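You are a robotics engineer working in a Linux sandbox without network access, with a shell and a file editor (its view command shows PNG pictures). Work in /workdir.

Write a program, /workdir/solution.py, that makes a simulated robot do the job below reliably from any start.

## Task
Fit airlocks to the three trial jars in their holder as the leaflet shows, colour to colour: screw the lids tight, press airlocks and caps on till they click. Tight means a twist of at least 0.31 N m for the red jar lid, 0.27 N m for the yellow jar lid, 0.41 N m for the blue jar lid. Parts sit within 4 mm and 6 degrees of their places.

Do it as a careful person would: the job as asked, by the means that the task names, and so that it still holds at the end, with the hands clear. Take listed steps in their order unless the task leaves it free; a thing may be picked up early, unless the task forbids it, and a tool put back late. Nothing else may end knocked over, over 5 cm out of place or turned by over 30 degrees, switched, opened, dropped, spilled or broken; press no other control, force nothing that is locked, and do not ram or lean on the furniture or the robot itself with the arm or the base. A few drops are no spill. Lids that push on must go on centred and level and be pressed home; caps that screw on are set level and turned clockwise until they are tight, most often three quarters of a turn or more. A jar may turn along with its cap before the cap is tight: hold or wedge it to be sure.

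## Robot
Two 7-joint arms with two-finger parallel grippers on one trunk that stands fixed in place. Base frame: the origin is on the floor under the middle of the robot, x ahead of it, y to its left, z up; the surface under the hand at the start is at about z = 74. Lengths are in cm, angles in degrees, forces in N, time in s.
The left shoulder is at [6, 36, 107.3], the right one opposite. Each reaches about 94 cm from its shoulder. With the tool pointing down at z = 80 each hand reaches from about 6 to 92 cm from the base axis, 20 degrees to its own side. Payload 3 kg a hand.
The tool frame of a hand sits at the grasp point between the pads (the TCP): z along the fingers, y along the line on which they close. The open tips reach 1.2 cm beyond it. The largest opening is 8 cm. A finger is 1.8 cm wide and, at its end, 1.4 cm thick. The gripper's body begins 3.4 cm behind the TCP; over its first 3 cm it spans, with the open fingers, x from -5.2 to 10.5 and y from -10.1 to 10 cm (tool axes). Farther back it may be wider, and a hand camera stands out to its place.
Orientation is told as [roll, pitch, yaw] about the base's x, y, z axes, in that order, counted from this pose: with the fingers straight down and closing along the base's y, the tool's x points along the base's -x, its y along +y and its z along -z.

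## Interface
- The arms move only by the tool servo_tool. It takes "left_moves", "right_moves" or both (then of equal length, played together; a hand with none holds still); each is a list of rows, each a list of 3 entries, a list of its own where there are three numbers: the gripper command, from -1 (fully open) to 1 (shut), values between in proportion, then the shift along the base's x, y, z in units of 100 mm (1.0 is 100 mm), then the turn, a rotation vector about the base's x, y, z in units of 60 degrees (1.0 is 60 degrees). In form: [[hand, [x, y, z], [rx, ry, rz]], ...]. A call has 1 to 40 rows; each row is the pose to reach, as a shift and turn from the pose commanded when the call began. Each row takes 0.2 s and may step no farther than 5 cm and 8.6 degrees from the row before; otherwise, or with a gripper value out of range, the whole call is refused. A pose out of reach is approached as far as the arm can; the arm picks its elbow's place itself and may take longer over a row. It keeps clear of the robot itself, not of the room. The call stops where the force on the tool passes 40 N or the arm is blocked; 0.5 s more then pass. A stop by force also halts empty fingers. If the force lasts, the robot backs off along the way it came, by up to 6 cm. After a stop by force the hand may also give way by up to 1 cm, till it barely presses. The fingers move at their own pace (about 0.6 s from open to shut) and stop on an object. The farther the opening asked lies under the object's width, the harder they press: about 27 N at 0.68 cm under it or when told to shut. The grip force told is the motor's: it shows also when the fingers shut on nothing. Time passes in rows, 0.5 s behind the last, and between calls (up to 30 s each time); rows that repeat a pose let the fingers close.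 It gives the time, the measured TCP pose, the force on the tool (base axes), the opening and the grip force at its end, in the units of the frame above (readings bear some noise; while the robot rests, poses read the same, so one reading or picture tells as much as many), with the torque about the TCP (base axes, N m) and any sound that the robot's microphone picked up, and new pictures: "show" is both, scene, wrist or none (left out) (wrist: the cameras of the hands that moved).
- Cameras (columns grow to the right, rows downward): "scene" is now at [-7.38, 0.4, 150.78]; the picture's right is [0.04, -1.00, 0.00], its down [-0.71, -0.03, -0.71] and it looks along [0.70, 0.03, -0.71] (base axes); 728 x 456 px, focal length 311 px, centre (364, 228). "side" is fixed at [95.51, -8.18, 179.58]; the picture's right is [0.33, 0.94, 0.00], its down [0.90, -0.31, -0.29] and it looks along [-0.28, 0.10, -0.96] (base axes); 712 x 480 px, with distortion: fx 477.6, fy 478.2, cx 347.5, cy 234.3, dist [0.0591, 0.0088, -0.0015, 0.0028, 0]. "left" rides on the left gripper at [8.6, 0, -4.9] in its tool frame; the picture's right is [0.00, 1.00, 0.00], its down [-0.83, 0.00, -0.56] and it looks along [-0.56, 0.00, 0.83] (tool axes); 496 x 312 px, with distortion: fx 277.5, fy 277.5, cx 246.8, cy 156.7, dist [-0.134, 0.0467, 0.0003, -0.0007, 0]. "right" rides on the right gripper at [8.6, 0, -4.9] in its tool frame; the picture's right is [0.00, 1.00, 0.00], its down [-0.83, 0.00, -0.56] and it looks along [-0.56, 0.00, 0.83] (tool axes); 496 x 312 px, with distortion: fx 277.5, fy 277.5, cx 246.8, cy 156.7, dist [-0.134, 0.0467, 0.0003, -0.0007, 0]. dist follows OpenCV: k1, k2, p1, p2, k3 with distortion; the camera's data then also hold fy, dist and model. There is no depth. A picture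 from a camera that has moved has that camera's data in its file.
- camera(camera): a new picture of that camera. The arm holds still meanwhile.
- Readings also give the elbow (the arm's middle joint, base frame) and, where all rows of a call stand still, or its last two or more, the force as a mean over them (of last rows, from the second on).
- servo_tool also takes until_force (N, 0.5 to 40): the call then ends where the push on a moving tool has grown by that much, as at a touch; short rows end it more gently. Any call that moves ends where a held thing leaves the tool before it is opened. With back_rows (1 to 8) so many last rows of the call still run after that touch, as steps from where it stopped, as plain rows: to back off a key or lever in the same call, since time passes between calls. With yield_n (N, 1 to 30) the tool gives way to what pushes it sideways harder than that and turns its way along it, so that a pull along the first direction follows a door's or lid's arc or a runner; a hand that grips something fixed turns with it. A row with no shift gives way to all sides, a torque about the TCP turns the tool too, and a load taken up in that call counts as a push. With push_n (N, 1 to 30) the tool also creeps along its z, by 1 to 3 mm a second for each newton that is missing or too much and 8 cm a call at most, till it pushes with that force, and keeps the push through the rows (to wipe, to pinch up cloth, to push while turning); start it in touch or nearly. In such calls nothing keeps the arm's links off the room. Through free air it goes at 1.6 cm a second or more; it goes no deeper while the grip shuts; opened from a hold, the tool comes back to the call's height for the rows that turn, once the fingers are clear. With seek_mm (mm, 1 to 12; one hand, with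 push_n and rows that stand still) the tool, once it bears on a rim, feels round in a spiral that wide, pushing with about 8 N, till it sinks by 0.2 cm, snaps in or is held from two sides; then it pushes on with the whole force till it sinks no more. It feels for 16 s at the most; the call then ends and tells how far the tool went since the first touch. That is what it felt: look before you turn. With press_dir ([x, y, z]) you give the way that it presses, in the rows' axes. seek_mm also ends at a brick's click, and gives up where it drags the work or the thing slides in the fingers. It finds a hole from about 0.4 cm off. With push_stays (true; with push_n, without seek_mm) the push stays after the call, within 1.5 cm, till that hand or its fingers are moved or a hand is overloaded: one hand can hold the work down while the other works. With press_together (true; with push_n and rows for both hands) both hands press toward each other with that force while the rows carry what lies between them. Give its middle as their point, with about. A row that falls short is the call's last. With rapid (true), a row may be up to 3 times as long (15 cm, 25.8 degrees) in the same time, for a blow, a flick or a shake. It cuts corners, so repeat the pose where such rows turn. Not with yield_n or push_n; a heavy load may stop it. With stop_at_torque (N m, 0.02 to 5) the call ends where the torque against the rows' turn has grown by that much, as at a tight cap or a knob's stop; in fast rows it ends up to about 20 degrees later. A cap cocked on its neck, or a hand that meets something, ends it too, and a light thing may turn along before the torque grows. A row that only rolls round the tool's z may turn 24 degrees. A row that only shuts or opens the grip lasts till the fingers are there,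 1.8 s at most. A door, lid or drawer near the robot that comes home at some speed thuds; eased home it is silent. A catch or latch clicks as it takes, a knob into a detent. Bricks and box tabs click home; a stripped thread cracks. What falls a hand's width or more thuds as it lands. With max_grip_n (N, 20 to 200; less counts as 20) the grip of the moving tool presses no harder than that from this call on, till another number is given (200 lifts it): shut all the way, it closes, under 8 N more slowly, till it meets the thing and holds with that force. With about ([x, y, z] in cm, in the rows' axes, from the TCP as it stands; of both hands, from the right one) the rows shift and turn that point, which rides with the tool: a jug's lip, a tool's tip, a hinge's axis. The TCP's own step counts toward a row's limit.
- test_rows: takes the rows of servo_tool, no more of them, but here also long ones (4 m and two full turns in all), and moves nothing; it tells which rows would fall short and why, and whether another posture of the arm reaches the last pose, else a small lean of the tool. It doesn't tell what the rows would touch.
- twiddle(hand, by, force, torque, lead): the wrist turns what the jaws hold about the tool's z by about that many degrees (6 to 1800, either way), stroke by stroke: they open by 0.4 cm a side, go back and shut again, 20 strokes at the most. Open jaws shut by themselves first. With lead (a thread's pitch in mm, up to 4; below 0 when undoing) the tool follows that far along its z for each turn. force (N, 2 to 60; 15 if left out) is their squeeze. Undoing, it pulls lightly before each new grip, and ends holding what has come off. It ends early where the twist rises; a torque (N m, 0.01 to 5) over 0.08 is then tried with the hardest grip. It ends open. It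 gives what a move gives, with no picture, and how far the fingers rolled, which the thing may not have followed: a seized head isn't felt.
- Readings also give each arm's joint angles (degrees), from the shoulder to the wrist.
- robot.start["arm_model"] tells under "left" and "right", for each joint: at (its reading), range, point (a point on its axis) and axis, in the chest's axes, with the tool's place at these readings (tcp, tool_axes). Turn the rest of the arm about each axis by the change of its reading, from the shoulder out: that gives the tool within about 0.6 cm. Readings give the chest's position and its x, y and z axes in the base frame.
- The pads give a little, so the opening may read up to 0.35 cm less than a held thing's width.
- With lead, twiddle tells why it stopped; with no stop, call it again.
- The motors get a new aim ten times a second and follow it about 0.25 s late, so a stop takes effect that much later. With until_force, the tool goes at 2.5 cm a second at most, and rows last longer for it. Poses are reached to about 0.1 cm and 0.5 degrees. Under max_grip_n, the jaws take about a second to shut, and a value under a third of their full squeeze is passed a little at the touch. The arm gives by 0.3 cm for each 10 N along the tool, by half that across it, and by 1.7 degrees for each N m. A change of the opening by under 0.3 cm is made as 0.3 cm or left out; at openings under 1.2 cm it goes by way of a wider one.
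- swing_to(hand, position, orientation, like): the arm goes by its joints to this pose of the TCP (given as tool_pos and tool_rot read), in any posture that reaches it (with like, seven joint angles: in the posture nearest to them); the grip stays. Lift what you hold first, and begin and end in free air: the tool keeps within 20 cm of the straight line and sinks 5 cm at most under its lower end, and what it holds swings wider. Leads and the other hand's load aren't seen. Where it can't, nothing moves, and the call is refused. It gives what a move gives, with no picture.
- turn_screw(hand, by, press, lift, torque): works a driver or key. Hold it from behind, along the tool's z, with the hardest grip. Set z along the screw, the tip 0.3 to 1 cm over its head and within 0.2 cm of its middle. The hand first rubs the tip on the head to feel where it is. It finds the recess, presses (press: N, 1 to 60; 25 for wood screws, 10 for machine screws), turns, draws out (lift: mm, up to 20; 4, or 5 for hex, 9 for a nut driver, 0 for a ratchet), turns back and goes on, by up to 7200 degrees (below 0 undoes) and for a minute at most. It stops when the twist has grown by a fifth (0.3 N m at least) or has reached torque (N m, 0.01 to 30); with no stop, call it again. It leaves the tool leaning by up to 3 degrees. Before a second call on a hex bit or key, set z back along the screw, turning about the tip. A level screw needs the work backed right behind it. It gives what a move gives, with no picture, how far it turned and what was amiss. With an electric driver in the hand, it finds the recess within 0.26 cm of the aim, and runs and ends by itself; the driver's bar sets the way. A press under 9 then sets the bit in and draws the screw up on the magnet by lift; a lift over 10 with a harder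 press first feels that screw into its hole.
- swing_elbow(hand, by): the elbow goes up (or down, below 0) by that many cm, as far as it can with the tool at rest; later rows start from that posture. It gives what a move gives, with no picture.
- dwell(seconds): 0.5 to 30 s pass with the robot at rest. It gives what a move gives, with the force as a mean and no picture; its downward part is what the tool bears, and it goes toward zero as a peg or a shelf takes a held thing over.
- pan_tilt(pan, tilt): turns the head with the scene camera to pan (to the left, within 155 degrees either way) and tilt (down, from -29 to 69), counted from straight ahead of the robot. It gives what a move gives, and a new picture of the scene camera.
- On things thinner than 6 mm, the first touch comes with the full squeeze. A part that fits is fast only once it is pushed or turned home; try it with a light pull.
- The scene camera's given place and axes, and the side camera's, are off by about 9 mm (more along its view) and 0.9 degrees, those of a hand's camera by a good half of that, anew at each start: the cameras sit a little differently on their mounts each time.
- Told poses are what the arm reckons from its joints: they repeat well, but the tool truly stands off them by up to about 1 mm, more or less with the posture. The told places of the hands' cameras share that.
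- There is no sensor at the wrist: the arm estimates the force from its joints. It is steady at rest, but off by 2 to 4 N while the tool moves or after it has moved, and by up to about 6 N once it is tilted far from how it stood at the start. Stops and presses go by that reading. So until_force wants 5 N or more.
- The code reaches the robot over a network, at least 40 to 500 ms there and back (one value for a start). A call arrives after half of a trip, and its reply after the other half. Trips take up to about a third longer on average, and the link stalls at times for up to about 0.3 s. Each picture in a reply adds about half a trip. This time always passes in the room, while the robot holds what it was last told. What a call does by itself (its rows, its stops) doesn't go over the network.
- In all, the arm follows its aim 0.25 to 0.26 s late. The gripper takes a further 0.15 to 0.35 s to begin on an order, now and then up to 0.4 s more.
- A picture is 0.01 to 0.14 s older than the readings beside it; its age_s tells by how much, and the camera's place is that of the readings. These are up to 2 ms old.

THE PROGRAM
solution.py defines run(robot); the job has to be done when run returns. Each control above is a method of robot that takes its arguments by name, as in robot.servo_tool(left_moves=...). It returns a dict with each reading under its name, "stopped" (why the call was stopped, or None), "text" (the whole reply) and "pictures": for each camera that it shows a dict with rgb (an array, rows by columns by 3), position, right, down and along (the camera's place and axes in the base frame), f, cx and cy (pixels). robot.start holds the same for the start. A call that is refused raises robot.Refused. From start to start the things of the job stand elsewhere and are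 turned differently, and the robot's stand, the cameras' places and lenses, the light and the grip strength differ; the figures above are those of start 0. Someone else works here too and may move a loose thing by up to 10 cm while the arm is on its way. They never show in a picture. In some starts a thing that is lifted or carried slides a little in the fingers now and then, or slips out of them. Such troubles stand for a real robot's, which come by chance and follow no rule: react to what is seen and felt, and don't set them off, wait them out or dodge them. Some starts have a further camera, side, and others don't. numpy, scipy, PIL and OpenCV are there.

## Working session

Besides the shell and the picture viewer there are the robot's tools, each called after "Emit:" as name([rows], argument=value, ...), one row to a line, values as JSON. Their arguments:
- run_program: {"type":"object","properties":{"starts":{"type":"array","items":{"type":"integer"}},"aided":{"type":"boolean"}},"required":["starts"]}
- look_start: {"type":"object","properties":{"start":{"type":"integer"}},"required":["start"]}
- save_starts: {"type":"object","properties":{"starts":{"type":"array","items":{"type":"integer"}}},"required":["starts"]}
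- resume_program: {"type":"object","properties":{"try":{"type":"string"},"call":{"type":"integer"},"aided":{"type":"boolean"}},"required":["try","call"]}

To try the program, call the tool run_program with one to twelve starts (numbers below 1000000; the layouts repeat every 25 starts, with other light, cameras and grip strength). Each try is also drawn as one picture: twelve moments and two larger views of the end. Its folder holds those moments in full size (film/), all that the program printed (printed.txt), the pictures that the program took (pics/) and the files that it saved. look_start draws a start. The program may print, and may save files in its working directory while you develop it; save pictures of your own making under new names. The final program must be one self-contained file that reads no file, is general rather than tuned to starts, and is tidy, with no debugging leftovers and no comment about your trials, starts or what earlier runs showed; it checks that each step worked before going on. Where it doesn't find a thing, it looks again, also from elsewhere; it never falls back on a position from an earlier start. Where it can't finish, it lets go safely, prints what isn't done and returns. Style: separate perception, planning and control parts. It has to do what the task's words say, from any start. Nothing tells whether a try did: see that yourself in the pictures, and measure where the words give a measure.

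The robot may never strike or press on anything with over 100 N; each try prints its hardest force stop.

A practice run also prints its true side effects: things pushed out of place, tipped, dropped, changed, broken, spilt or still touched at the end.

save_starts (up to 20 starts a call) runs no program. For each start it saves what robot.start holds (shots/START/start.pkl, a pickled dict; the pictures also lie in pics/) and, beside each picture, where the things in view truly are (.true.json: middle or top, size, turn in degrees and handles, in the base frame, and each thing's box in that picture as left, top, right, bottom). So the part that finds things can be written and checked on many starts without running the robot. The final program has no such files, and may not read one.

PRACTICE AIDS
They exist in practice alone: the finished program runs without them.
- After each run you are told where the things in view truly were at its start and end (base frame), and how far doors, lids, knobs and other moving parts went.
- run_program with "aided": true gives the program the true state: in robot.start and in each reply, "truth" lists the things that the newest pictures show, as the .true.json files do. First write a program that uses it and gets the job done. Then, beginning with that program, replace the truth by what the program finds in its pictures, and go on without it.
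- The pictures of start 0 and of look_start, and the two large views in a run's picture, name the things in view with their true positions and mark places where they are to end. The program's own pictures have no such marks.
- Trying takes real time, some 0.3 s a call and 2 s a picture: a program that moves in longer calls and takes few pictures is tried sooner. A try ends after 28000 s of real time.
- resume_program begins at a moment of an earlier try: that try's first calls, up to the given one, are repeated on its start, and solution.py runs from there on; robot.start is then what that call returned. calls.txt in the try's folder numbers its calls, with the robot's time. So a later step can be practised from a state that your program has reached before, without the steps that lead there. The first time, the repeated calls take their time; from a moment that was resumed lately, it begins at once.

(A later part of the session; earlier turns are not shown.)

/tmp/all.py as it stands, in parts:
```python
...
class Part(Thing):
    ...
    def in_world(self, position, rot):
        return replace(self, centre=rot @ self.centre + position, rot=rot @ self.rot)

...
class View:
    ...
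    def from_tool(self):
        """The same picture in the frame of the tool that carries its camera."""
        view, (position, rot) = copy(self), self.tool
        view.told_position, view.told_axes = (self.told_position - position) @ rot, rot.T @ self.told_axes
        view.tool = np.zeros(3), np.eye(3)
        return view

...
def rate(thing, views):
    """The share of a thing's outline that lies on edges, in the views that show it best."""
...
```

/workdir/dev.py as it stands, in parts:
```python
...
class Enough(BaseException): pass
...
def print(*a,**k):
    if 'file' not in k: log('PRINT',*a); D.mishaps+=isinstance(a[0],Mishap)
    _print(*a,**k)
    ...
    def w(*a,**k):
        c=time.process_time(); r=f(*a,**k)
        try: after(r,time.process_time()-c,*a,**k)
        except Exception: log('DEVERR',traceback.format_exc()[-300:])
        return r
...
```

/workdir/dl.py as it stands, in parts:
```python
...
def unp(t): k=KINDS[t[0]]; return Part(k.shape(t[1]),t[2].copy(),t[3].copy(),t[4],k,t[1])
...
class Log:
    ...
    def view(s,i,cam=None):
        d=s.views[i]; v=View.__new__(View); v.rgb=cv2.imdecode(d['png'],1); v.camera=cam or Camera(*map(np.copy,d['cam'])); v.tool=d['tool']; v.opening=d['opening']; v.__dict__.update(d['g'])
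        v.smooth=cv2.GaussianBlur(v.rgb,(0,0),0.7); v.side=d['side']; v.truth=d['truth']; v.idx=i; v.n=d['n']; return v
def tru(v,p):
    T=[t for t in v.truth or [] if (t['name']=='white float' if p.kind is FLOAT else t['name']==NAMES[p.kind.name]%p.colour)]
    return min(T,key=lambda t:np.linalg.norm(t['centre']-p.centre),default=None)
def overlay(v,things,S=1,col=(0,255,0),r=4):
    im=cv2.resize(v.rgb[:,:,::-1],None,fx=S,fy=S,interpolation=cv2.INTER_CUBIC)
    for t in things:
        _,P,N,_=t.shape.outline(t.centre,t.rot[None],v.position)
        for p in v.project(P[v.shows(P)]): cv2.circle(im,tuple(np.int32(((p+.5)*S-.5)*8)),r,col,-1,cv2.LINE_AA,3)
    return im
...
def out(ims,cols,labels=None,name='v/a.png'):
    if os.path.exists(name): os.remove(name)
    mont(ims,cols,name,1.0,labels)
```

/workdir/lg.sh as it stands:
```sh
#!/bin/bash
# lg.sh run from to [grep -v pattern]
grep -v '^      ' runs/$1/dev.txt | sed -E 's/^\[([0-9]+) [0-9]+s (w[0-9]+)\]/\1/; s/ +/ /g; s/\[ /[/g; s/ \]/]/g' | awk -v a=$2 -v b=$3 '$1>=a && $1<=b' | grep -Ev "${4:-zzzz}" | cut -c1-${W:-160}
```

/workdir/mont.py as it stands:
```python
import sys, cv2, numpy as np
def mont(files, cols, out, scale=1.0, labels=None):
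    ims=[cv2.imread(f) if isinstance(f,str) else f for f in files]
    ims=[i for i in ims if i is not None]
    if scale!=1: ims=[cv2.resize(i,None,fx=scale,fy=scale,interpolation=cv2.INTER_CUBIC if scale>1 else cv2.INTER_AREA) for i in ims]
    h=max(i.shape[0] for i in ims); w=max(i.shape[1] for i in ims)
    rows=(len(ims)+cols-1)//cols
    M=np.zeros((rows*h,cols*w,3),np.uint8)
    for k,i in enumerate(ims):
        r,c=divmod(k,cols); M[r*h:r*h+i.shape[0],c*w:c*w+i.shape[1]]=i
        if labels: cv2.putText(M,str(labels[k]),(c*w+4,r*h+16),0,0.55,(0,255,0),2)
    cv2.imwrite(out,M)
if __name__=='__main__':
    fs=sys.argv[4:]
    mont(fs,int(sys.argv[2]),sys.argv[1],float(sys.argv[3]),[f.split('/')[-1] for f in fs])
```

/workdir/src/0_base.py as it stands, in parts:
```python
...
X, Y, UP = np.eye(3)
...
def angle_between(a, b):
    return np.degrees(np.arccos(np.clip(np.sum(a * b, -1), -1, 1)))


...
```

Emit:
run_program(starts=[102,103,104,105,107,108,110,112], aided=true)

```text
start 102: the program ran to its end; ended at 1230 s after 631 calls; force stops 0; side effects: none; picture: runs/019_start102/film.png
truly, at the start (base frame, cm): red trial jar middle [75.2, 2.2, 80.4], turned -97.0 degrees; white float middle [83.1, -18.7, 75.6], turned -134.0 degrees; yellow trial jar middle [87.1, 30.7, 79.4], turned 114.0 degrees; white float middle [69.5, -24.0, 76.6], turned -90.0 degrees; blue trial jar middle [76.2, 10.5, 80.4], turned -146.0 degrees; white float middle [83.4, -34.2, 75.0], turned -128.0 degrees; red jar lid middle [66.8, 30.7, 75.9], turned 66.0 degrees; red airlock middle [74.5, -24.4, 76.7], turned -178.0 degrees; red airlock cap middle [75.3, -9.5, 75.6], turned 118.0 degrees; yellow jar lid middle [70.5, 21.0, 75.9], turned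 99.0 degrees; yellow airlock middle [81.4, -25.3, 76.6], turned 166.0 degrees; yellow airlock cap middle [67.3, -40.0, 74.6], turned 101.0 degrees; blue jar lid middle [57.3, 31.5, 75.9], turned -44.0 degrees; blue airlock middle [82.4, -7.8, 76.6], turned -7.0 degrees; blue airlock cap middle [60.8, -17.6, 75.6], turned 97.0 degrees; jar holder middle [64.0, 1.0, 76.8], turned -90.0 degrees
truly, at the end (base frame, cm): red trial jar middle [64.8, 10.7, 81.4], turned -158.0 degrees; white float middle [83.1, -18.7, 75.6], turned -134.0 degrees; yellow trial jar middle [64.7, 1.1, 81.4], turned -32.0 degrees; white float middle [65.0, 10.7, 90.8], turned -8.0 degrees; blue trial jar middle [64.8, -8.3, 81.4], turned -79.0 degrees; white float middle [64.7, 1.3, 90.8], turned -67.0 degrees; red jar lid middle [64.8, 10.7, 86.6], turned -125.0 degrees; red airlock middle [64.8, 10.7, 89.6], turned -62.0 degrees; red airlock cap middle [64.8, 10.7, 93.2], turned -39.0 degrees; yellow jar lid middle [64.7, 1.1, 86.6], turned -101.0 degrees; yellow airlock middle [64.7, 1.1, 89.6], turned -43.0 degrees; yellow airlock cap middle [64.7, 1.1, 93.2], turned 176.0 degrees; blue jar lid middle [64.8, -8.3, 86.6], turned 111.0 degrees; blue airlock middle [64.8, -8.3, 89.6], turned -159.0 degrees; blue airlock cap middle [60.8, -17.6, 75.6], turned 97.0 degrees
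the blue airlock isn't where it was
the red cap isn't where it was
red stack: done
yellow stack: done
blue stack: not done: float, cap

start 103: the program ran to its end; ended at 1412 s after 812 calls; force stops 0; side effects: al lock red is still touched; picture: runs/019_start103/film.png
truly, at the start (base frame, cm): red trial jar middle [70.8, 7.3, 80.4], turned -139.0 degrees; white float middle [67.2, -7.9, 76.6], turned 139.0 degrees; yellow trial jar middle [86.4, 38.8, 76.8], turned -86.0 degrees; white float middle [67.7, -16.7, 76.6], turned 39.0 degrees; blue trial jar middle [72.5, 23.1, 80.4], turned -33.0 degrees; white float middle [67.6, -25.1, 76.6], turned -157.0 degrees; red jar lid middle [63.5, 35.0, 75.9], turned -90.0 degrees; red airlock middle [76.4, -19.6, 76.6], turned 164.0 degrees; red airlock cap middle [74.5, -4.2, 75.6], turned -87.0 degrees; yellow jar lid middle [63.5, 26.0, 75.9], turned -90.0 degrees; yellow airlock middle [76.8, -35.1, 75.7], turned 80.0 degrees; yellow airlock cap middle [55.3, -28.9, 75.3], turned -107.0 degrees; blue jar lid middle [52.3, 33.9, 75.9], turned -49.0 degrees; blue airlock middle [80.1, -10.9, 75.6], turned 0.0 degrees; blue airlock cap middle [49.5, 1.0, 75.1], turned -12.0 degrees; straining cloth middle [62.0, -45.1, 76.0], its own corners [[58.6, -39.5, 74.1], [57.1, -49.5, 74.1], [64.2, -53.0, 74.1], [67.8, -35.5, 74.1]], 29% lying open
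truly, at the end (base frame, cm): red trial jar middle [60.0, 15.4, 81.4], turned 29.0 degrees; white float middle [67.2, -7.9, 76.6], turned 139.0 degrees; yellow trial jar middle [35.7, 24.7, 76.8], turned 89.0 degrees; white float middle [67.7, -16.7, 76.6], turned 39.0 degrees; blue trial jar middle [60.0, -3.3, 81.4], turned -63.0 degrees; white float middle [67.6, -25.1, 76.6], turned -157.0 degrees; red jar lid middle [60.0, 15.4, 86.6], turned -155.0 degrees; red airlock middle [35.1, -28.8, 99.5], turned 89.0 degrees; red airlock cap middle [34.7, -12.4, 74.6], turned -13.0 degrees; yellow jar lid middle [63.5, 26.0, 75.9], turned -90.0 degrees; yellow airlock middle [76.8, -35.1, 75.7], turned 80.0 degrees; yellow airlock cap middle [55.3, -28.9, 75.3], turned -107.0 degrees; blue jar lid middle [60.0, -3.3, 86.6], turned -127.0 degrees; blue airlock middle [80.1, -10.9, 75.6], turned 0.0 degrees; blue airlock cap middle [49.5, 1.0, 75.1], turned -12.0 degrees; straining cloth middle [62.0, -45.1, 76.0], its own corners [[58.6, -39.5, 74.1], [57.1, -49.5, 74.1], [64.2, -53.0, 74.1], [67.8, -35.5, 74.1]], 29% lying open
the red cap isn't where it was
the yellow jar doesn't go into its seat
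the yellow jar doesn't go into its seat
the yellow jar doesn't go into its seat
the yellow jar doesn't go into its seat
the yellow jar doesn't go into its seat
the right hand fell short: None
DEV CAP [3, 0, 3]

start 104: the program ran to its end; ended at 1306 s after 647 calls; force stops 1, the hardest at 40 N; side effects: none; picture: runs/019_start104/film.png
truly, at the start (base frame, cm): red trial jar middle [71.8, 5.3, 80.4], turned -1.0 degrees; white float middle [67.7, -9.1, 76.6], turned 12.0 degrees; yellow trial jar middle [73.3, 44.9, 76.8], turned -5.0 degrees; white float middle [68.1, -22.7, 76.6], turned 121.0 degrees; blue trial jar middle [75.1, 20.7, 80.4], turned -23.0 degrees; white float middle [64.9, -35.1, 75.0], turned 176.0 degrees; red jar lid middle [63.5, 30.0, 75.9], turned -90.0 degrees; red airlock middle [73.0, -24.0, 79.3], turned -90.0 degrees; red airlock cap middle [76.3, -4.3, 75.6], turned 120.0 degrees; yellow jar lid middle [63.5, 21.0, 75.9], turned -90.0 degrees; yellow airlock middle [73.2, -38.8, 75.7], turned -90.0 degrees; yellow airlock cap middle [60.6, -23.1, 75.6], turned -28.0 degrees; blue jar lid middle [55.2, 27.8, 75.9], turned 98.0 degrees; blue airlock middle [70.1, -15.4, 76.6], turned -104.0 degrees; blue airlock cap middle [45.9, -3.9, 74.6], turned -128.0 degrees; jar holder middle [59.0, 1.0, 76.8], turned -90.0 degrees
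truly, at the end (base frame, cm): red trial jar middle [60.0, 10.3, 81.4], turned 170.0 degrees; white float middle [59.8, 10.3, 90.8], turned -129.0 degrees; yellow trial jar middle [59.7, 0.9, 81.4], turned 20.0 degrees; white float middle [59.7, 0.8, 90.8], turned -14.0 degrees; blue trial jar middle [60.0, -8.5, 81.4], turned -60.0 degrees; white float middle [60.2, -8.4, 90.8], turned 92.0 degrees; red jar lid middle [60.0, 10.3, 86.6], turned 71.0 degrees; red airlock middle [60.0, 10.3, 89.6], turned 0.0 degrees; red airlock cap middle [60.0, 10.3, 93.2], turned 173.0 degrees; yellow jar lid middle [59.7, 0.9, 86.6], turned -165.0 degrees; yellow airlock middle [59.7, 0.9, 89.6], turned 131.0 degrees; yellow airlock cap middle [59.7, 0.9, 93.2], turned -58.0 degrees; blue jar lid middle [60.0, -8.5, 86.6], turned -7.0 degrees; blue airlock middle [60.0, -8.5, 89.6], turned 98.0 degrees; blue airlock cap middle [60.0, -8.5, 93.2], turned -151.0 degrees; straining cloth middle [62.0, -50.1, 76.0], its own corners [[58.6, -44.5, 74.1], [57.1, -54.5, 74.1], [64.2, -58.0, 74.1], [67.8, -40.5, 74.1]], 29% lying open
the blue airlock isn't where it was
the right hand fell short: None
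red stack: done
yellow stack: done
blue stack: done

start 105: the program ran to its end; ended at 1119 s after 529 calls; force stops 0; side effects: none; picture: runs/019_start105/film.png
truly, at the start (base frame, cm): red trial jar middle [75.8, 1.1, 80.4], turned 25.0 degrees; white float middle [68.9, -1.7, 76.6], turned -78.0 degrees; yellow trial jar middle [81.1, 27.2, 79.4], turned 14.0 degrees; white float middle [64.0, -29.0, 76.0], turned 44.0 degrees; blue trial jar middle [75.1, 14.9, 80.4], turned -93.0 degrees; white float middle [62.6, -36.9, 76.0], turned -46.0 degrees; red jar lid middle [64.1, 29.4, 75.9], turned -11.0 degrees; red airlock middle [66.5, -32.6, 76.6], turned -93.0 degrees; red airlock cap middle [76.8, -12.3, 75.6], turned 8.0 degrees; yellow jar lid middle [65.6, 16.6, 75.9], turned 24.0 degrees; yellow airlock middle [84.4, -45.6, 75.7], turned -48.0 degrees; yellow airlock cap middle [52.4, -40.0, 74.6], turned -18.0 degrees; blue jar lid middle [48.2, 23.9, 75.4], turned -137.0 degrees; blue airlock middle [76.0, -21.1, 76.6], turned -179.0 degrees; blue airlock cap middle [61.3, -43.7, 74.6], turned 139.0 degrees; jar holder middle [59.0, -4.0, 76.8], turned -90.0 degrees
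truly, at the end (base frame, cm): red trial jar middle [59.7, 5.5, 81.4], turned -32.0 degrees; white float middle [59.6, 5.5, 90.8], turned 117.0 degrees; yellow trial jar middle [59.8, -4.1, 81.4], turned -26.0 degrees; white float middle [59.8, -13.5, 90.8], turned -25.0 degrees; blue trial jar middle [59.9, -13.6, 81.4], turned 119.0 degrees; white float middle [59.6, -4.0, 90.8], turned -174.0 degrees; red jar lid middle [59.7, 5.5, 86.6], turned 4.0 degrees; red airlock middle [59.7, 5.5, 89.6], turned -32.0 degrees; red airlock cap middle [59.7, 5.5, 93.2], turned 60.0 degrees; yellow jar lid middle [59.8, -4.1, 86.6], turned -83.0 degrees; yellow airlock middle [59.8, -4.1, 89.6], turned -30.0 degrees; yellow airlock cap middle [59.8, -4.1, 93.2], turned 58.0 degrees; blue jar lid middle [59.9, -13.6, 86.6], turned 38.0 degrees; blue airlock middle [59.9, -13.6, 89.6], turned -44.0 degrees; blue airlock cap middle [59.9, -13.6, 93.2], turned -146.0 degrees; straining cloth middle [62.0, -55.1, 76.0], its own corners [[58.6, -49.5, 74.1], [57.1, -59.5, 74.1], [64.2, -63.0, 74.1], [67.8, -45.5, 74.1]], 29% lying open
the holder, the mat, the rack and the leaflet weren't all made out
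the blue lid isn't where it was
red stack: done
yellow stack: done
blue stack: done

start 107: the program ran to its end; ended at 1907 s after 728 calls; force stops 9, the hardest at 48 N; side effects: al lock yellow is still touched; picture: runs/019_start107/film.png
truly, at the start (base frame, cm): red trial jar middle [74.5, 14.0, 80.4], turned -103.0 degrees; white float middle [78.8, -10.8, 75.1], turned -83.0 degrees; yellow trial jar middle [80.1, 37.4, 79.4], turned -36.0 degrees; white float middle [64.5, -19.0, 76.6], turned -90.0 degrees; blue trial jar middle [72.5, 26.0, 80.4], turned -90.0 degrees; white float middle [67.3, -23.3, 76.6], turned 127.0 degrees; red jar lid middle [62.3, 38.6, 75.9], turned -99.0 degrees; red airlock middle [73.0, -19.0, 79.3], turned -90.0 degrees; red airlock cap middle [68.9, 4.1, 75.6], turned 11.0 degrees; yellow jar lid middle [63.5, 26.0, 75.9], turned -90.0 degrees; yellow airlock middle [76.5, -24.0, 76.6], turned -168.0 degrees; yellow airlock cap middle [62.2, -13.2, 75.6], turned -130.0 degrees; blue jar lid middle [52.4, 39.6, 75.7], turned 170.0 degrees; blue airlock middle [74.8, 5.3, 76.6], turned -156.0 degrees; blue airlock cap middle [44.1, -1.5, 74.6], turned 169.0 degrees; jar holder middle [59.0, 6.0, 76.8], turned -90.0 degrees
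truly, at the end (base frame, cm): red trial jar middle [45.1, 23.7, 76.8], turned 89.0 degrees; white float middle [78.8, -10.8, 75.1], turned -83.0 degrees; yellow trial jar middle [60.0, 5.9, 81.4], turned -61.0 degrees; white float middle [64.5, -19.0, 76.6], turned -90.0 degrees; blue trial jar middle [59.9, -3.3, 81.4], turned -128.0 degrees; white float middle [67.3, -23.3, 76.6], turned 127.0 degrees; red jar lid middle [39.3, 23.8, 76.8], turned 89.0 degrees; red airlock middle [73.0, -19.0, 79.3], turned -90.0 degrees; red airlock cap middle [42.9, -21.1, 74.6], turned 42.0 degrees; yellow jar lid middle [60.0, 5.9, 86.6], turned -163.0 degrees; yellow airlock middle [76.3, -24.0, 79.7], turned -178.0 degrees; yellow airlock cap middle [62.2, -13.2, 75.6], turned -130.0 degrees; blue jar lid middle [59.9, -3.3, 86.6], turned 54.0 degrees; blue airlock middle [74.7, 5.2, 76.7], turned -165.0 degrees; blue airlock cap middle [44.1, -1.5, 74.6], turned 169.0 degrees; straining cloth middle [62.0, -45.1, 76.0], its own corners [[58.6, -39.5, 74.1], [57.1, -49.5, 74.1], [64.2, -53.0, 74.1], [67.8, -35.5, 74.1]], 29% lying open
the red lid doesn't go into its seat
the hand met something on its way to the red jar
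the red jar can't be fitted as it is held
the hand met something on its way to the red jar
DEV CAP [0, 3, 3]

start 108: the program ran to its end; ended at 1844 s after 828 calls; force stops 0; side effects: al lock red on the floor; picture: runs/019_start108/film.png
truly, at the start (base frame, cm): red trial jar middle [72.5, 12.0, 80.4], turned -90.0 degrees; white float middle [73.4, 3.6, 76.6], turned -168.0 degrees; yellow trial jar middle [75.4, 46.1, 76.8], turned -23.0 degrees; white float middle [73.5, -34.9, 75.0], turned -4.0 degrees; blue trial jar middle [72.5, 21.0, 80.4], turned -90.0 degrees; white float middle [64.5, -30.0, 76.6], turned -90.0 degrees; red jar lid middle [62.1, 34.6, 75.9], turned -11.0 degrees; red airlock middle [76.4, -23.5, 76.6], turned 99.0 degrees; red airlock cap middle [68.1, -18.1, 75.6], turned -11.0 degrees; yellow jar lid middle [63.5, 21.0, 75.9], turned -90.0 degrees; yellow airlock middle [68.6, -30.6, 76.6], turned 88.0 degrees; yellow airlock cap middle [47.7, -6.7, 74.6], turned -163.0 degrees; blue jar lid middle [47.9, 30.1, 75.0], turned -28.0 degrees; blue airlock middle [73.8, -14.1, 76.6], turned 168.0 degrees; blue airlock cap middle [56.0, -22.4, 75.6], turned 54.0 degrees; jar holder middle [59.0, 1.0, 76.8], turned -90.0 degrees
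truly, at the end (base frame, cm): red trial jar middle [60.0, 10.4, 81.4], turned 104.0 degrees; white float middle [73.4, 3.6, 76.6], turned -168.0 degrees; yellow trial jar middle [59.7, 0.9, 81.4], turned -8.0 degrees; white float middle [73.5, -34.9, 75.0], turned -4.0 degrees; blue trial jar middle [59.7, -8.4, 81.4], turned -117.0 degrees; white float middle [64.5, -30.0, 76.6], turned -90.0 degrees; red jar lid middle [60.0, 10.4, 86.6], turned 154.0 degrees; red airlock middle [25.3, -17.1, 1.7], turned 82.0 degrees; red airlock cap middle [35.1, 19.1, 74.6], turned 4.0 degrees; yellow jar lid middle [59.7, 0.9, 86.6], turned -170.0 degrees; yellow airlock middle [59.7, 0.9, 89.6], turned -71.0 degrees; yellow airlock cap middle [47.7, -6.7, 74.6], turned -163.0 degrees; blue jar lid middle [59.7, -8.4, 86.6], turned 163.0 degrees; blue airlock middle [59.7, -8.4, 89.6], turned -35.0 degrees; blue airlock cap middle [56.0, -22.4, 75.6], turned 54.0 degrees; jar holder middle [59.0, 1.0, 76.8], turned -90.0 degrees
the yellow jar doesn't go into its seat
the red airlock slipped out of the left hand
the right hand fell short: None
the red airlock isn't where it was
the red airlock isn't where it was
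DEV CAP [3, 4, 4]

start 110: the program ran to its end; ended at 1460 s after 668 calls; force stops 0; side effects: none; picture: runs/019_start110/film.png
truly, at the start (base frame, cm): red trial jar middle [70.6, 12.9, 80.4], turned 96.0 degrees; white float middle [78.7, 5.0, 75.0], turned 87.0 degrees; yellow trial jar middle [75.2, 48.7, 76.8], turned 5.0 degrees; white float middle [64.5, -19.0, 76.6], turned -90.0 degrees; blue trial jar middle [71.5, 22.4, 80.4], turned 132.0 degrees; white float middle [80.3, -18.5, 75.1], turned 88.0 degrees; red jar lid middle [63.0, 41.0, 75.7], turned 93.0 degrees; red airlock middle [69.3, -20.2, 76.6], turned -168.0 degrees; red airlock cap middle [69.8, -3.4, 75.6], turned 135.0 degrees; yellow jar lid middle [63.5, 26.0, 75.9], turned -90.0 degrees; yellow airlock middle [73.0, -25.0, 79.3], turned -90.0 degrees; yellow airlock cap middle [48.2, -6.9, 74.6], turned -154.0 degrees; blue jar lid middle [53.4, 36.6, 75.9], turned 114.0 degrees; blue airlock middle [78.2, -9.4, 76.5], turned -13.0 degrees; blue airlock cap middle [57.3, -27.0, 75.6], turned -115.0 degrees; jar holder middle [59.0, 6.0, 76.8], turned -90.0 degrees
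truly, at the end (base frame, cm): red trial jar middle [59.8, 15.4, 81.4], turned -113.0 degrees; white float middle [78.7, 5.0, 75.0], turned 88.0 degrees; yellow trial jar middle [60.0, 6.0, 81.4], turned 50.0 degrees; white float middle [59.9, 15.4, 90.8], turned 106.0 degrees; blue trial jar middle [59.7, -3.5, 81.4], turned 96.0 degrees; white float middle [60.0, 6.0, 90.8], turned 121.0 degrees; red jar lid middle [59.8, 15.4, 86.6], turned -149.0 degrees; red airlock middle [59.8, 15.4, 89.6], turned 76.0 degrees; red airlock cap middle [59.8, 15.4, 93.2], turned 40.0 degrees; yellow jar lid middle [60.0, 6.0, 86.6], turned -163.0 degrees; yellow airlock middle [60.0, 6.0, 89.6], turned -31.0 degrees; yellow airlock cap middle [60.0, 6.0, 93.2], turned 77.0 degrees; blue jar lid middle [59.7, -3.5, 86.6], turned 31.0 degrees; blue airlock middle [59.7, -3.5, 89.6], turned -43.0 degrees; blue airlock cap middle [57.3, -27.0, 75.6], turned -115.0 degrees; straining cloth middle [62.0, -45.1, 76.0], its own corners [[58.6, -39.5, 74.1], [57.1, -49.5, 74.1], [64.2, -53.0, 74.1], [67.8, -35.5, 74.1]], 29% lying open
the red jar isn't where it was
red stack: done
yellow stack: done
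blue stack: not done: float, cap

start 112: the program ran to its end; ended at 2110 s after 872 calls; force stops 0; side effects: none; picture: runs/019_start112/film.png
truly, at the start (base frame, cm): red trial jar middle [72.5, 2.0, 80.4], turned -90.0 degrees; white float middle [68.6, -21.1, 76.6], turned 41.0 degrees; yellow trial jar middle [85.8, 23.1, 76.8], turned 94.0 degrees; white float middle [64.5, -34.0, 76.6], turned -90.0 degrees; blue trial jar middle [70.0, 11.0, 80.4], turned 20.0 degrees; white float middle [78.7, -32.2, 75.0], turned -89.0 degrees; red jar lid middle [61.7, 25.6, 75.8], turned -144.0 degrees; red airlock middle [73.0, -34.0, 79.3], turned -90.0 degrees; red airlock cap middle [75.9, -18.4, 75.6], turned 59.0 degrees; yellow jar lid middle [72.7, -8.4, 75.9], turned -58.0 degrees; yellow airlock middle [73.0, -40.0, 79.3], turned -90.0 degrees; yellow airlock cap middle [50.3, -16.3, 75.3], turned 80.0 degrees; blue jar lid middle [49.4, 19.1, 75.6], turned 83.0 degrees; blue airlock middle [73.0, -28.0, 79.3], turned -90.0 degrees; blue airlock cap middle [56.3, -48.0, 74.6], turned -100.0 degrees; jar holder middle [59.0, -9.0, 76.8], turned -90.0 degrees
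truly, at the end (base frame, cm): red trial jar middle [59.7, 0.5, 81.4], turned -105.0 degrees; white float middle [68.6, -21.1, 76.6], turned 41.0 degrees; yellow trial jar middle [34.7, 9.1, 76.8], turned -90.0 degrees; white float middle [64.5, -34.0, 76.6], turned -90.0 degrees; blue trial jar middle [59.8, -18.5, 81.4], turned 50.0 degrees; white float middle [78.7, -32.2, 75.0], turned -89.0 degrees; red jar lid middle [61.7, 25.6, 75.8], turned -144.0 degrees; red airlock middle [73.0, -34.0, 79.3], turned -90.0 degrees; red airlock cap middle [75.9, -18.4, 75.6], turned 59.0 degrees; yellow jar lid middle [72.7, -8.4, 75.9], turned -58.0 degrees; yellow airlock middle [73.0, -40.0, 79.3], turned -90.0 degrees; yellow airlock cap middle [50.3, -16.3, 75.3], turned 80.0 degrees; blue jar lid middle [49.3, 19.1, 75.6], turned 83.0 degrees; blue airlock middle [73.0, -28.0, 79.3], turned -90.0 degrees; blue airlock cap middle [56.3, -48.0, 74.6], turned -100.0 degrees; straining cloth middle [62.0, -60.1, 76.0], its own corners [[58.6, -54.5, 74.1], [57.1, -64.5, 74.1], [64.2, -68.0, 74.1], [67.8, -50.5, 74.1]], 29% lying open
the yellow jar doesn't go into its seat
the yellow jar doesn't go into its seat
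the yellow jar can't be fitted as it is held
the yellow jar doesn't go into its seat
the yellow jar doesn't go into its seat
DEV CAP [1, 0, 1]
```

```bash
cd /workdir; for s in 102 103 104 105 107 108 110 112; do tail -1 runs/019_start$s/dev.txt; done; W=190 ./lg.sh 019_start112 40 215 'way|hollow|review|fitted|rest.*float' | head -75
```

```text
[631 1230s w2200] END cpu 159
[811 1412s w2651] END cpu 223
[645 1306s w2417] END cpu 135
[529 1119s w2075] END cpu 120
[727 1907s w3303] END cpu 638
[827 1844s w3303] END cpu 235
[668 1460s w2759] END cpu 181
[872 2109s w3301] END cpu 245
41 calibrate 18 views r0.94 [58.95 -9.01 76.8] [59.0, -9.0, 76.8]
41 fixtures [(0.62, array([4.96, 0.03, -2.3])), (0.48, array([13.99, -24.93, -0.6])), (0.78, array([30.09, 2.33, 10.26]))]
41 find_parts 18s v0..17 14/15 
56 swing posture differs [44. -1. 2. 141. 8. 45. 39.] [21.5, -0.8, 23.8, 141.5, 8.4, 45.2, 39.1]
106 find_parts 4s v0..43 0/1
106 PLAN 5.5s red jar -> red right cost 0.10 open 7.2 w5.6 off [0. 0. 2.8] slant 0 lean 0
110 rest v44 red jar r0.78 at [72.44 2.11 80.39] t0.2 ERR[-0.06 0.11 -0.01] t0 moved [-0.04 0.12 -0.01] 0
112 feel 10 short 0.06 [72.47 2.13 83.25] F [-1.2 -0.5 0.7] None
113 shut 5.51/5.60 F36.1
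118 held v45 red jar r0.82 at [59.63 0.51 86.54] t0.2 ERR[0.03 0.11 0.04] t0 moved [-0.04 0.01 -0.03] 0.4 w5.51
118 base v45 red/0 r0.90 [58.94 -8.96] moved [-0.01 0.06] ERR[-0.06 0.04]
120 feel 7 short 0.36 [59.66 0.58 84.28] F [1.6 -0.5 5.5] red jar r0.82 at [59.68 0.61 81.45] t0.2 ERR[-0.02 0.11 0.05] t0
123 base v46 red/1 r0.67 [59.64 0.59] moved [0. 0.05] ERR[-0.06 0.09]
123 PLAN 0.8s blue jar -> blue left cost 0.10 open 7.2 w5.6 off [0. 0. 2.8] slant 0 lean 0
129 rest v47 blue jar r0.75 at [69.96 11.01 80.41] t0.2 ERR[-0.04 0.01 0.01] t0 moved [-0.02 0.01 0.01] 0
131 feel 10 short 0.06 [69.94 10.98 83.25] F [0.8 -0.5 1.6] None
132 shut 5.53/5.60 F35.7
137 held v48 blue jar r0.84 at [59.59 -18.46 86.62] t0.2 ERR[-0.01 -0.06 0.02] t0 moved [-0.01 0.01 -0.06] 0.1 w5.53
137 base v48 blue/0 r0.83 [59.04 -8.98] moved [0.1 -0.03] ERR[0.04 0.02]
139 feel 7 short 0.38 [59.8 -18.5 84.29] F [-1.7 0.5 5.8] blue jar r0.84 at [59.8 -18.52 81.48] t0.2 ERR[-0. -0.02 0.08] t0
142 base v49 blue/1 r0.69 [59.8 -18.55] moved [0.06 -0.07] ERR[0. -0.05]
142 PLAN 6.2s yellow jar -> None left cost 0.92 open 7.2 w5.6 off [0.3 0. -4.2] slant 120 lean 30
147 rest v50 yellow jar r0.79 at [85.91 23.12 76.79] t89.9 ERR[0.11 0.02 -0.01] t90 moved [0.12 0.03 -0.01] 0
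149 feel 10 short 0.11 [81.77 22.87 77.] F [-0.3 0.6 2.2] None
150 shut 5.57/5.60 F36.0
152 held v51 yellow jar r0.84 at [85.83 23.1 79.76] t90.6 ERR[0.03 0. 0.06] t91 moved [-0.05 0. 0.01] 0.7 w5.57
156 feel 6 short 0.43 [39.19 9.02 77.05] F [0.2 -0.5 1.] yellow jar r0.84 at [35.06 8.99 76.84] t89.8 ERR[-0.14 -0.01 0.04] t90
158 PLAN 0.9s yellow jar -> yellow right cost 1.43 open 7.2 w5.6 off [0. 0. 2.8] slant 75 lean 15
164 rest v52 yellow jar r0.75 at [35.05 8.99 76.78] t90.0 ERR[-0.15 -0.01 -0.02] t90 moved [-0.01 -0. -0.04] 0
166 feel 10 short 0.05 [32.28 8.93 76.78] F [0.3 0.4 1.1] None
167 shut 5.55/5.60 F36.2
172 held v53 yellow jar r0.78 at [59.6 -8.97 86.] t6.5 ERR[-0.2 0.03 -0.4] t0 moved [-0.5 -0. -0.01] 6.7 w5.55
174 held v54 yellow jar r0.79 at [59.71 -9.01 85.55] t0.2 ERR[-0.19 0.09 -0.45] t6 moved [-0.02 -0. -0.02] 0.2 w5.55
176 feel 7 short 2.18 [59.51 -9.02 86.54] F [1.5 -0.5 5.] yellow jar r0.79 at [59.74 -8.99 83.27] t0.2 ERR[-0.16 0.01 -0.43] t6
179 feel 7 short 2.22 [59.75 -8.95 86.58] F [0.4 1.3 6.3] yellow jar r0.79 at [59.98 -8.92 83.31] t0.2 ERR[-0.22 0.08 -0.39] t6
182 feel 7 short 2.09 [59.26 -9.05 86.45] F [0.8 0. 3.9] yellow jar r0.79 at [59.5 -9. 83.18] t0.2 ERR[-0.2 -0. -0.42] t7
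185 feel 7 short 2.18 [59.66 -8.79 86.54] F [-0.2 0.9 4.7] yellow jar r0.79 at [59.9 -8.74 83.27] t0.3 ERR[-0.2 0.06 -0.43] t7
188 feel 7 short 2.11 [59.42 -9.24 86.47] F [1.4 -0.1 4.5] yellow jar r0.79 at [59.66 -9.19 83.2] t0.3 ERR[-0.24 0.01 -0.5] t7
191 feel 7 short 2.13 [59.4 -8.8 86.49] F [1.8 0. 5.3] yellow jar r0.79 at [59.61 -8.78 83.22] t0.4 ERR[-0.19 0.02 -0.48] t7
194 feel 7 short 2.14 [59.71 -9.2 86.5] F [0.5 1. 5.3] yellow jar r0.79 at [59.95 -9.15 83.23] t0.3 ERR[-0.25 0.05 -0.47] t8
198 held v55 yellow jar r0.78 at [59.77 -8.95 86.48] t0.4 ERR[-0.23 0.05 -0.42] t8 moved [-0.01 0. -0.01] 0.1 w5.55
200 feel 7 short 2.19 [59.95 -9.01 86.56] F [1.7 0.2 5.4] yellow jar r0.78 at [60.15 -8.99 83.28] t0.4 ERR[-0.25 0.01 -0.42] t7
203 feel 7 short 1.81 [59.08 -8.97 86.18] F [0. -0.5 3.8] yellow jar r0.78 at [59.31 -8.95 82.91] t0.2 ERR[-0.19 0.05 -0.49] t6
206 feel 7 short 2.18 [59.76 -8.69 86.55] F [0.2 -0.2 5.5] yellow jar r0.78 at [60. -8.67 83.28] t0.4 ERR[-0.2 0.03 -0.42] t7
209 feel 7 short 2.17 [59.37 -9.32 86.54] F [1.3 2.9 5.1] yellow jar r0.78 at [59.61 -9.29 83.27] t0.3 ERR[-0.19 0.01 -0.43] t7
212 feel 7 short 2.25 [59.33 -8.63 86.62] F [1.1 -0.5 4.8] yellow jar r0.78 at [59.55 -8.59 83.35] t0.2 ERR[-0.25 0.01 -0.45] t7
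215 feel 7 short 2.17 [59.78 -9.27 86.54] F [1.6 0.7 5.] yellow jar r0.78 at [60. -9.25 83.27] t0.2 ERR[-0.2 0.05 -0.43] t7
```

```bash
cd /workdir && cat > t14.py <<'E'
from dl import *
# run view... : prior (green) and result (red) of a recorded fit
ims=[];lab=[]
for a in sys.argv[1:]:
    run,i=a.split(':'); i=int(i); L=Log(run if '_' in run else os.environ.get('R','019')+'_start'+run); v=L.view(i)
    rs=[r for r in L.recs if r[3]==i]
    if not rs: ims.append(overlay(v,[],1)); lab.append(a); continue
    tag,p,r,_=rs[0]; p,r=unp(p),unp(r); w=v.from_tool() if tag=='held' else v
    im=overlay(w,[p],1); w2=copy(w); w2.rgb=im[:,:,::-1].copy(); w2.clear=w.clear; im=overlay(w2,[r],1,(0,0,255))
    print(a,tag,rate(p,[w]),r.rating); ims.append(im); lab.append(a)
out(ims,min(3,len(ims)),lab)
E
OMP_NUM_THREADS=1 python3 t14.py 112:53 112:54 112:52; for s in 103 108; do grep -A3 "PLAN.*yellow jar -> yellow" runs/019_start$s/dev.txt | head -0; W=170 ./lg.sh 019_start$s 0 400 'way|hollow|review|fitted|feel|shut|base' | grep "yellow jar" | head -12; done
```

```text
112:53 held 0.42412727160091285 0.7768900312709688
112:54 held 0.7000064282538743 0.7889703708135911
112:52 rest 0.6951849996874858 0.7507279679894615
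107 PLAN 31.4s yellow jar -> None left cost 0.86 open 7.2 w5.6 off [0.3 0. 0.] slant 100 lean 12
111 rest v31 yellow jar r0.76 at [86.66 38.75 76.85] t89.9 ERR[0.26 -0.05 0.05] t90 moved [0.09 0.03 0.05] 0
116 held v32 yellow jar r0.84 at [86.64 38.65 79.59] t93.7 ERR[0.24 -0.15 -0.21] t90 moved [0.02 0. 0.32] 3.9 w5.53
122 PLAN 0.4s yellow jar -> yellow left cost 1.82 open 7.2 w5.6 off [0. 0. 2.8] slant 75 lean 21
130 rest v33 yellow jar r0.78 at [43.26 23.48 76.8] t90.1 ERR[-0.04 -0.12 0.] t90 moved [0.25 -0.43 -0.01] 1
139 held v34 yellow jar r0.83 at [59.37 5.85 86.16] t8.5 ERR[-0.43 -0.15 -0.24] t0 moved [-0.36 0.01 -0.26] 8.4 w5.45
141 held v35 yellow jar r0.70 at [60.49 5.84 86.24] t10.8 ERR[0.39 -0.16 -0.56] t8 moved [-0.23 0.01 0.75] 10.8 w5.45
143 held v36 yellow jar r0.81 at [59.2 5.93 86.86] t9.0 ERR[-0.3 -0.07 -0.34] t3 moved [0.2 -0.02 -0.56] 8.9 w5.45
145 held v37 yellow jar r0.79 at [59.74 5.85 86.54] t0.4 ERR[-0.26 -0.15 -0.36] t6 moved [0.02 -0. -0.04] 0.3 w5.45
169 held v38 yellow jar r0.87 at [59.76 5.86 86.53] t0.4 ERR[-0.24 -0.14 -0.37] t7 moved [-0.03 -0.01 -0.03] 0.3 w5.45
188 PRINT the yellow jar doesn't go into its seat
190 held v39 yellow jar r0.66 at [60.18 5.83 89.56] t14.4 ERR[0.28 -0.17 -0.34] t7 moved [0.11 0.01 0.52] 14.2 w5.45
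59 PLAN 0.6s yellow jar -> yellow left cost 0.66 open 7.2 w5.6 off [0. 0. 2.8] slant 75 lean 15
66 rest v21 yellow jar r0.65 at [75.38 46. 76.79] t90.0 ERR[-0.02 -0.1 -0.01] t90 moved [0. -0.09 -0.01] 0
74 held v22 yellow jar r0.74 at [59.62 0.76 86.23] t5.3 ERR[-0.08 -0.34 -0.27] t0 moved [-0.34 0.03 -0.23] 5.5 w5.5
76 held v23 yellow jar r0.74 at [59.79 1.35 85.42] t8.8 ERR[0.09 0.05 -0.38] t6 moved [-0.02 0. 0.42] 9.0 w5.5
78 held v24 yellow jar r0.74 at [59.5 0.35 86.75] t12.9 ERR[-0.1 -0.55 -0.15] t3 moved [0.07 -0.02 -0.68] 12.9 w5.5
81 held v25 yellow jar r0.74 at [59.69 0.98 86.51] t0.2 ERR[-0.31 -0.42 -0.19] t9 moved [0.05 0. 0.03] 0.1 w5.5
105 held v26 yellow jar r0.74 at [59.7 0.92 86.48] t0.4 ERR[-0.3 -0.38 -0.22] t10 moved [-0.02 0. -0.01] 0.3 w5.5
124 PRINT the yellow jar doesn't go into its seat
126 held v27 yellow jar r0.83 at [59.7 0.96 89.47] t0.1 ERR[-0.3 -0.44 -0.23] t9 moved [-0.01 0.01 0.01] 0.2 w5.5
231 PLAN 5.1s yellow jar -> yellow left cost 0.33 open 7.2 w5.6 off [0. 0. 2.8] slant 45 lean 45
237 rest v71 yellow jar r0.86 at [34.62 -16.65 76.78] t90.3 ERR[-0.18 -0.05 -0.02] t90 moved [-0.07 -0.05 -0.02] 0
245 held v72 yellow jar r0.90 at [59.74 0.93 86.49] t0.6 ERR[0.14 -0.07 0.19] t1 moved [0.03 0.06 -0.03] 0.3 w5.56
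```

View /workdir/v/a.png

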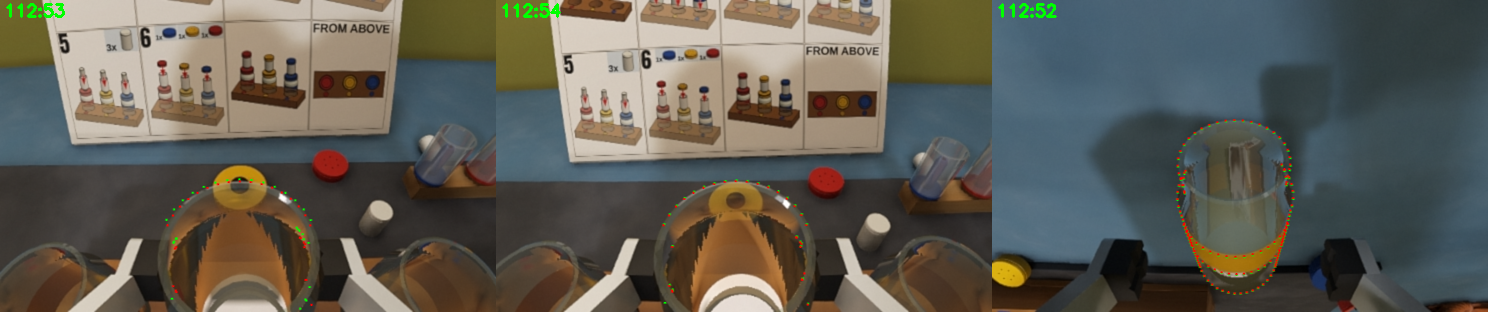

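```bash
cd /workdir && grep -h "stopped\|heard" runs/019_*/dev.txt | sed -E 's/^\[[^]]*\] //; s/[0-9.]+/N/g' | sort | uniq -c | sort -rn | cut -c1-230 | head -20; n=$(grep -m1 "slipped" runs/019_start108/dev.txt | sed -E 's/^\[([0-9]+).*/\1/'); W=200 ./lg.sh 019_start108 $((n-22)) $((n+45)) 'way|review|fitted'; sed -n "$((n-5)),$((n+1))p" runs/019_start108/calls.txt
```

```text
     24 heard snap
      9 stopped servo_tool stopped in row N (left hand): the force on the tool passed its limit at N N (the readings are from after the stop); the commanded pose is now the measured one
      2 heard thud
      1 stopped servo_tool stopped in row N (right hand): the held thing left the tool; the commanded pose is now the measured one
      1 stopped servo_tool stopped in row N (right hand): the force on the tool passed its limit at N N (the readings are from after the stop); the commanded pose is now the measured one
      1 stopped servo_tool stopped in row N (left hand): the held thing left the tool; the commanded pose is now the measured one
505 feel 10 short 0.03 [76.64 -22.64 78.42] F [-0.5 0.2 0.6] None
506 shut 6.06/6.10 F41.3
508 held v108 red airlock r0.75 at [76.26 -23.43 79.66] t90.2 ERR[0.06 0.07 -0.04] t91 moved [0.05 -0.01 -0.07] 0.7 w6.04
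512 feel 6 short 0.43 [34.17 -15.84 76.88] F [1.2 0.5 1.8] red airlock r0.75 at [35.01 -17.09 75.67] t89.8 ERR[-0.09 0.01 -0.03] t90
514 PLAN 0.4s red airlock -> red left cost 0.27 open 4.9 w3.3 off [0. 0. 2.4] slant 50 lean 40
521 rest v109 red airlock r0.71 at [35.04 -16.91 75.67] t89.7 ERR[-0.06 -0.11 -0.03] t90 moved [0.03 0.18 0.01] 1
523 feel 10 short 0.10 [32.71 -16.94 75.75] F [2.3 1.4 2.1] None
524 shut 3.16/3.30 F41.2
526 heard thud
526 stopped servo_tool stopped in row 7 (left hand): the held thing left the tool; the commanded pose is now the measured one
526 PRINT the red airlock slipped out of the left hand
527 heard thud
538 find_parts 0s v110..113 0/1
521 1094.2 s servo_tool
522 1095.5 s servo_tool
523 1097.5 s servo_tool
524 1098.8 s servo_tool
525 1099.9 s servo_tool
526 1102.3 s servo_tool
527 1103.8 s servo_tool
```

```bash
cd /workdir && cat > t15.py <<'E'
from dl import *
# first look after each grasp: true shift in the tool frame against the prior
R=os.environ.get('R','019')
for d in sorted(glob.glob(f'runs/{R}_*')):
    L=Log(d[5:]); prev=None; row=[]
    for tag,a,b,i in L.recs:
        if tag=='held' and prev=='rest':
            v=L.view(i); p=unp(a).in_world(*v.tool); t=tru(v,p)
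            if t:
                e=np.array(t['centre'])-p.centre; dt=t['tilt']-angle_between(p.axis,UP)
                if np.linalg.norm(e)>.3 or abs(dt)>3: row.append(f"v{i} {p.kind.name} {e} dt{dt:.0f}")
        prev=tag
    print(d[-3:],' | '.join(row))
E
OMP_NUM_THREADS=1 python3 t15.py | sed -E 's/ +/ /g'
```

```text
102 v51 airlock [-0.16 0.12 -0.09] dt5 | v62 airlock [-0.11 0.04 -0.01] dt5 | v67 airlock [-0.11 0.06 -0.07] dt5
103 
104 v28 jar [-0.08 -0.12 -3.11] dt1 | v47 airlock [-0.14 0.15 -0.1 ] dt5 | v54 airlock [ 0.05 0.11 -0.23] dt-4
105 v74 airlock [-0.12 -0.16 -0.05] dt7
107 
108 v96 airlock [ 0.03 -0.02 -0.23] dt-5 | v99 airlock [-0.19 0.1 -0.06] dt6
110 v91 airlock [-0.07 -0.16 -0. ] dt5
112 
```

```bash
cd /workdir && grep -n "v28\b" runs/019_start104/dev.txt | head -2 | cut -c1-50; W=200 ./lg.sh 019_start104 85 125 'way|review|fitted' | head -24; grep -B8 -A6 "held thing left" runs/019_start107/dev.txt runs/019_start103/dev.txt -h | sed -E 's/ +/ /g' | cut -c1-190; grep -h "fell short" -B4 runs/019_start10[348]/dev.txt | sed -E 's/ +/ /g' | cut -c1-220
```

```text
55:[112 234s w543]  held v28 red jar r0.83 at [59.
56:[112 234s w543]  base v28 red/0 r0.68 [59.02  1
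85 feel 10 short 0.09 [75.08 20.59 83.13] F [-1. 1.4 -0.2] None
86 shut 5.44/5.60 F24.1
91 held v25 blue jar r0.87 at [59.69 -8.5 86.52] t0.2 ERR[-0.01 -0.1 0.12] t0 moved [0.02 0.01 -0.07] 0.1 w5.44
91 base v25 blue/0 r0.75 [58.92 0.94] moved [-0.04 0.01] ERR[-0.08 -0.06]
93 feel 7 short 0.40 [59.61 -8.53 84.18] F [-1.1 1.6 1.2] blue jar r0.87 at [59.66 -8.54 81.5] t0.3 ERR[-0.04 -0.04 0.1] t1
96 base v26 blue/1 r0.67 [59.73 -8.57] moved [0.1 -0.01] ERR[0.03 -0.07]
96 PLAN 0.7s red jar -> red right cost 0.10 open 7.2 w5.6 off [0. 0. 2.8] slant 0 lean 0
104 rest v27 red jar r0.87 at [71.69 5.32 80.41] t0.4 ERR[-0.11 0.02 0.01] t0 moved [-0.14 0.06 0.01] 0
106 feel 10 short 0.07 [71.7 5.25 83.23] F [-0.6 1.3 0.1] None
107 shut 5.58/5.60 F24.0
108 stopped servo_tool stopped in row 2 (right hand): the held thing left the tool; the commanded pose is now the measured one
112 held v28 red jar r0.83 at [59.63 10.4 83.71] t0.6 ERR[0.03 0.1 0.11] t1 moved [0.07 0.02 3.] 0.4 w4.67
112 base v28 red/0 r0.68 [59.02 1.03] moved [0.1 0.09] ERR[0.02 0.03]
116 held v29 red jar r0.81 at [59.75 10.56 86.47] t0.3 ERR[0.05 0.06 0.07] t1 moved [-0. 0.02 0.04] 0.3 w4.67
116 base v29 red/0 r0.71 [59.01 1.04] moved [-0.02 0.01] ERR[0.01 0.04]
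118 feel 7 short 0.34 [59.86 10.6 87.3] F [-0.8 1.9 4.6] red jar r0.81 at [59.81 10.58 81.43] t0.4 ERR[0.11 0.18 0.03] t0
121 base v30 red/1 r0.68 [59.77 10.53] moved [0.06 -0.02] ERR[0.07 0.13]
121 PLAN 0.6s red lid -> red left cost 0.15 open 7.1 w5.5 off [0. 0. 0.45] slant 0 lean 0
[804 1400s w2632] PLAN 0.4s red airlock -> red right cost 1.14 open 4.9 w3.3 off [0.6 0. 2.4] slant 70 lean 22
[806 1402s w2635] rest v168 red airlock r0.84 at [ 35.05 -28.77 75.81] t94.5 ERR[-0.05 -0.07 0.11] t90 moved [0.04 0. 0.16] 4
[808 1406s w2639] feel 10 short 0.07 [ 32.63 -28.73 76.18] F [-0.6 0.4 -1.1] None
[809 1407s w2641] shut 3.13/3.30 F30.2
[811 1412s w2651] PRINT the right hand fell short: None
--
[375 707s w1467] feel 10 short 0.08 [ 40.4 -28.93 75.53] F [ 0.4 0.7 -0.2] None
[376 709s w1470] shut 3.23/3.30 F23.8
[377 710s w1472] way 0.3s free 3.0 n2
[378 713s w1477] REFUSED swing_to was refused: it found no way there; nothing moved {'position': array([ 50., -19., 96.]), 'like': array([-15., -7., 41., 146., -37., 35., -65.])} right [-58.9, -26.7, 55.7, 156.7, -117.3,
[381 717s w1485] PRINT the right hand fell short: None
--
[630 1352s w2515] way 0.1s free 3.0 n2
[638 1376s w2546] find_parts 1s v114..156 0/1
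[638 1376s w2548] PLAN 2.0s red airlock -> red right cost 0.40 open 4.9 w3.3 off [0. 0. 2.4] slant 50 lean 40
[640 1383s w2555] REFUSED swing_to was refused: it found no way there; nothing moved {'position': array([ 31., 23., 102.]), 'like': array([ 71., 33., 7., 80., -35., 93., -47.])} right [6.6, 23.5, -16.1, 97.9, 34.2, 55.2,
[646 1397s w2572] PRINT the right hand fell short: None
```

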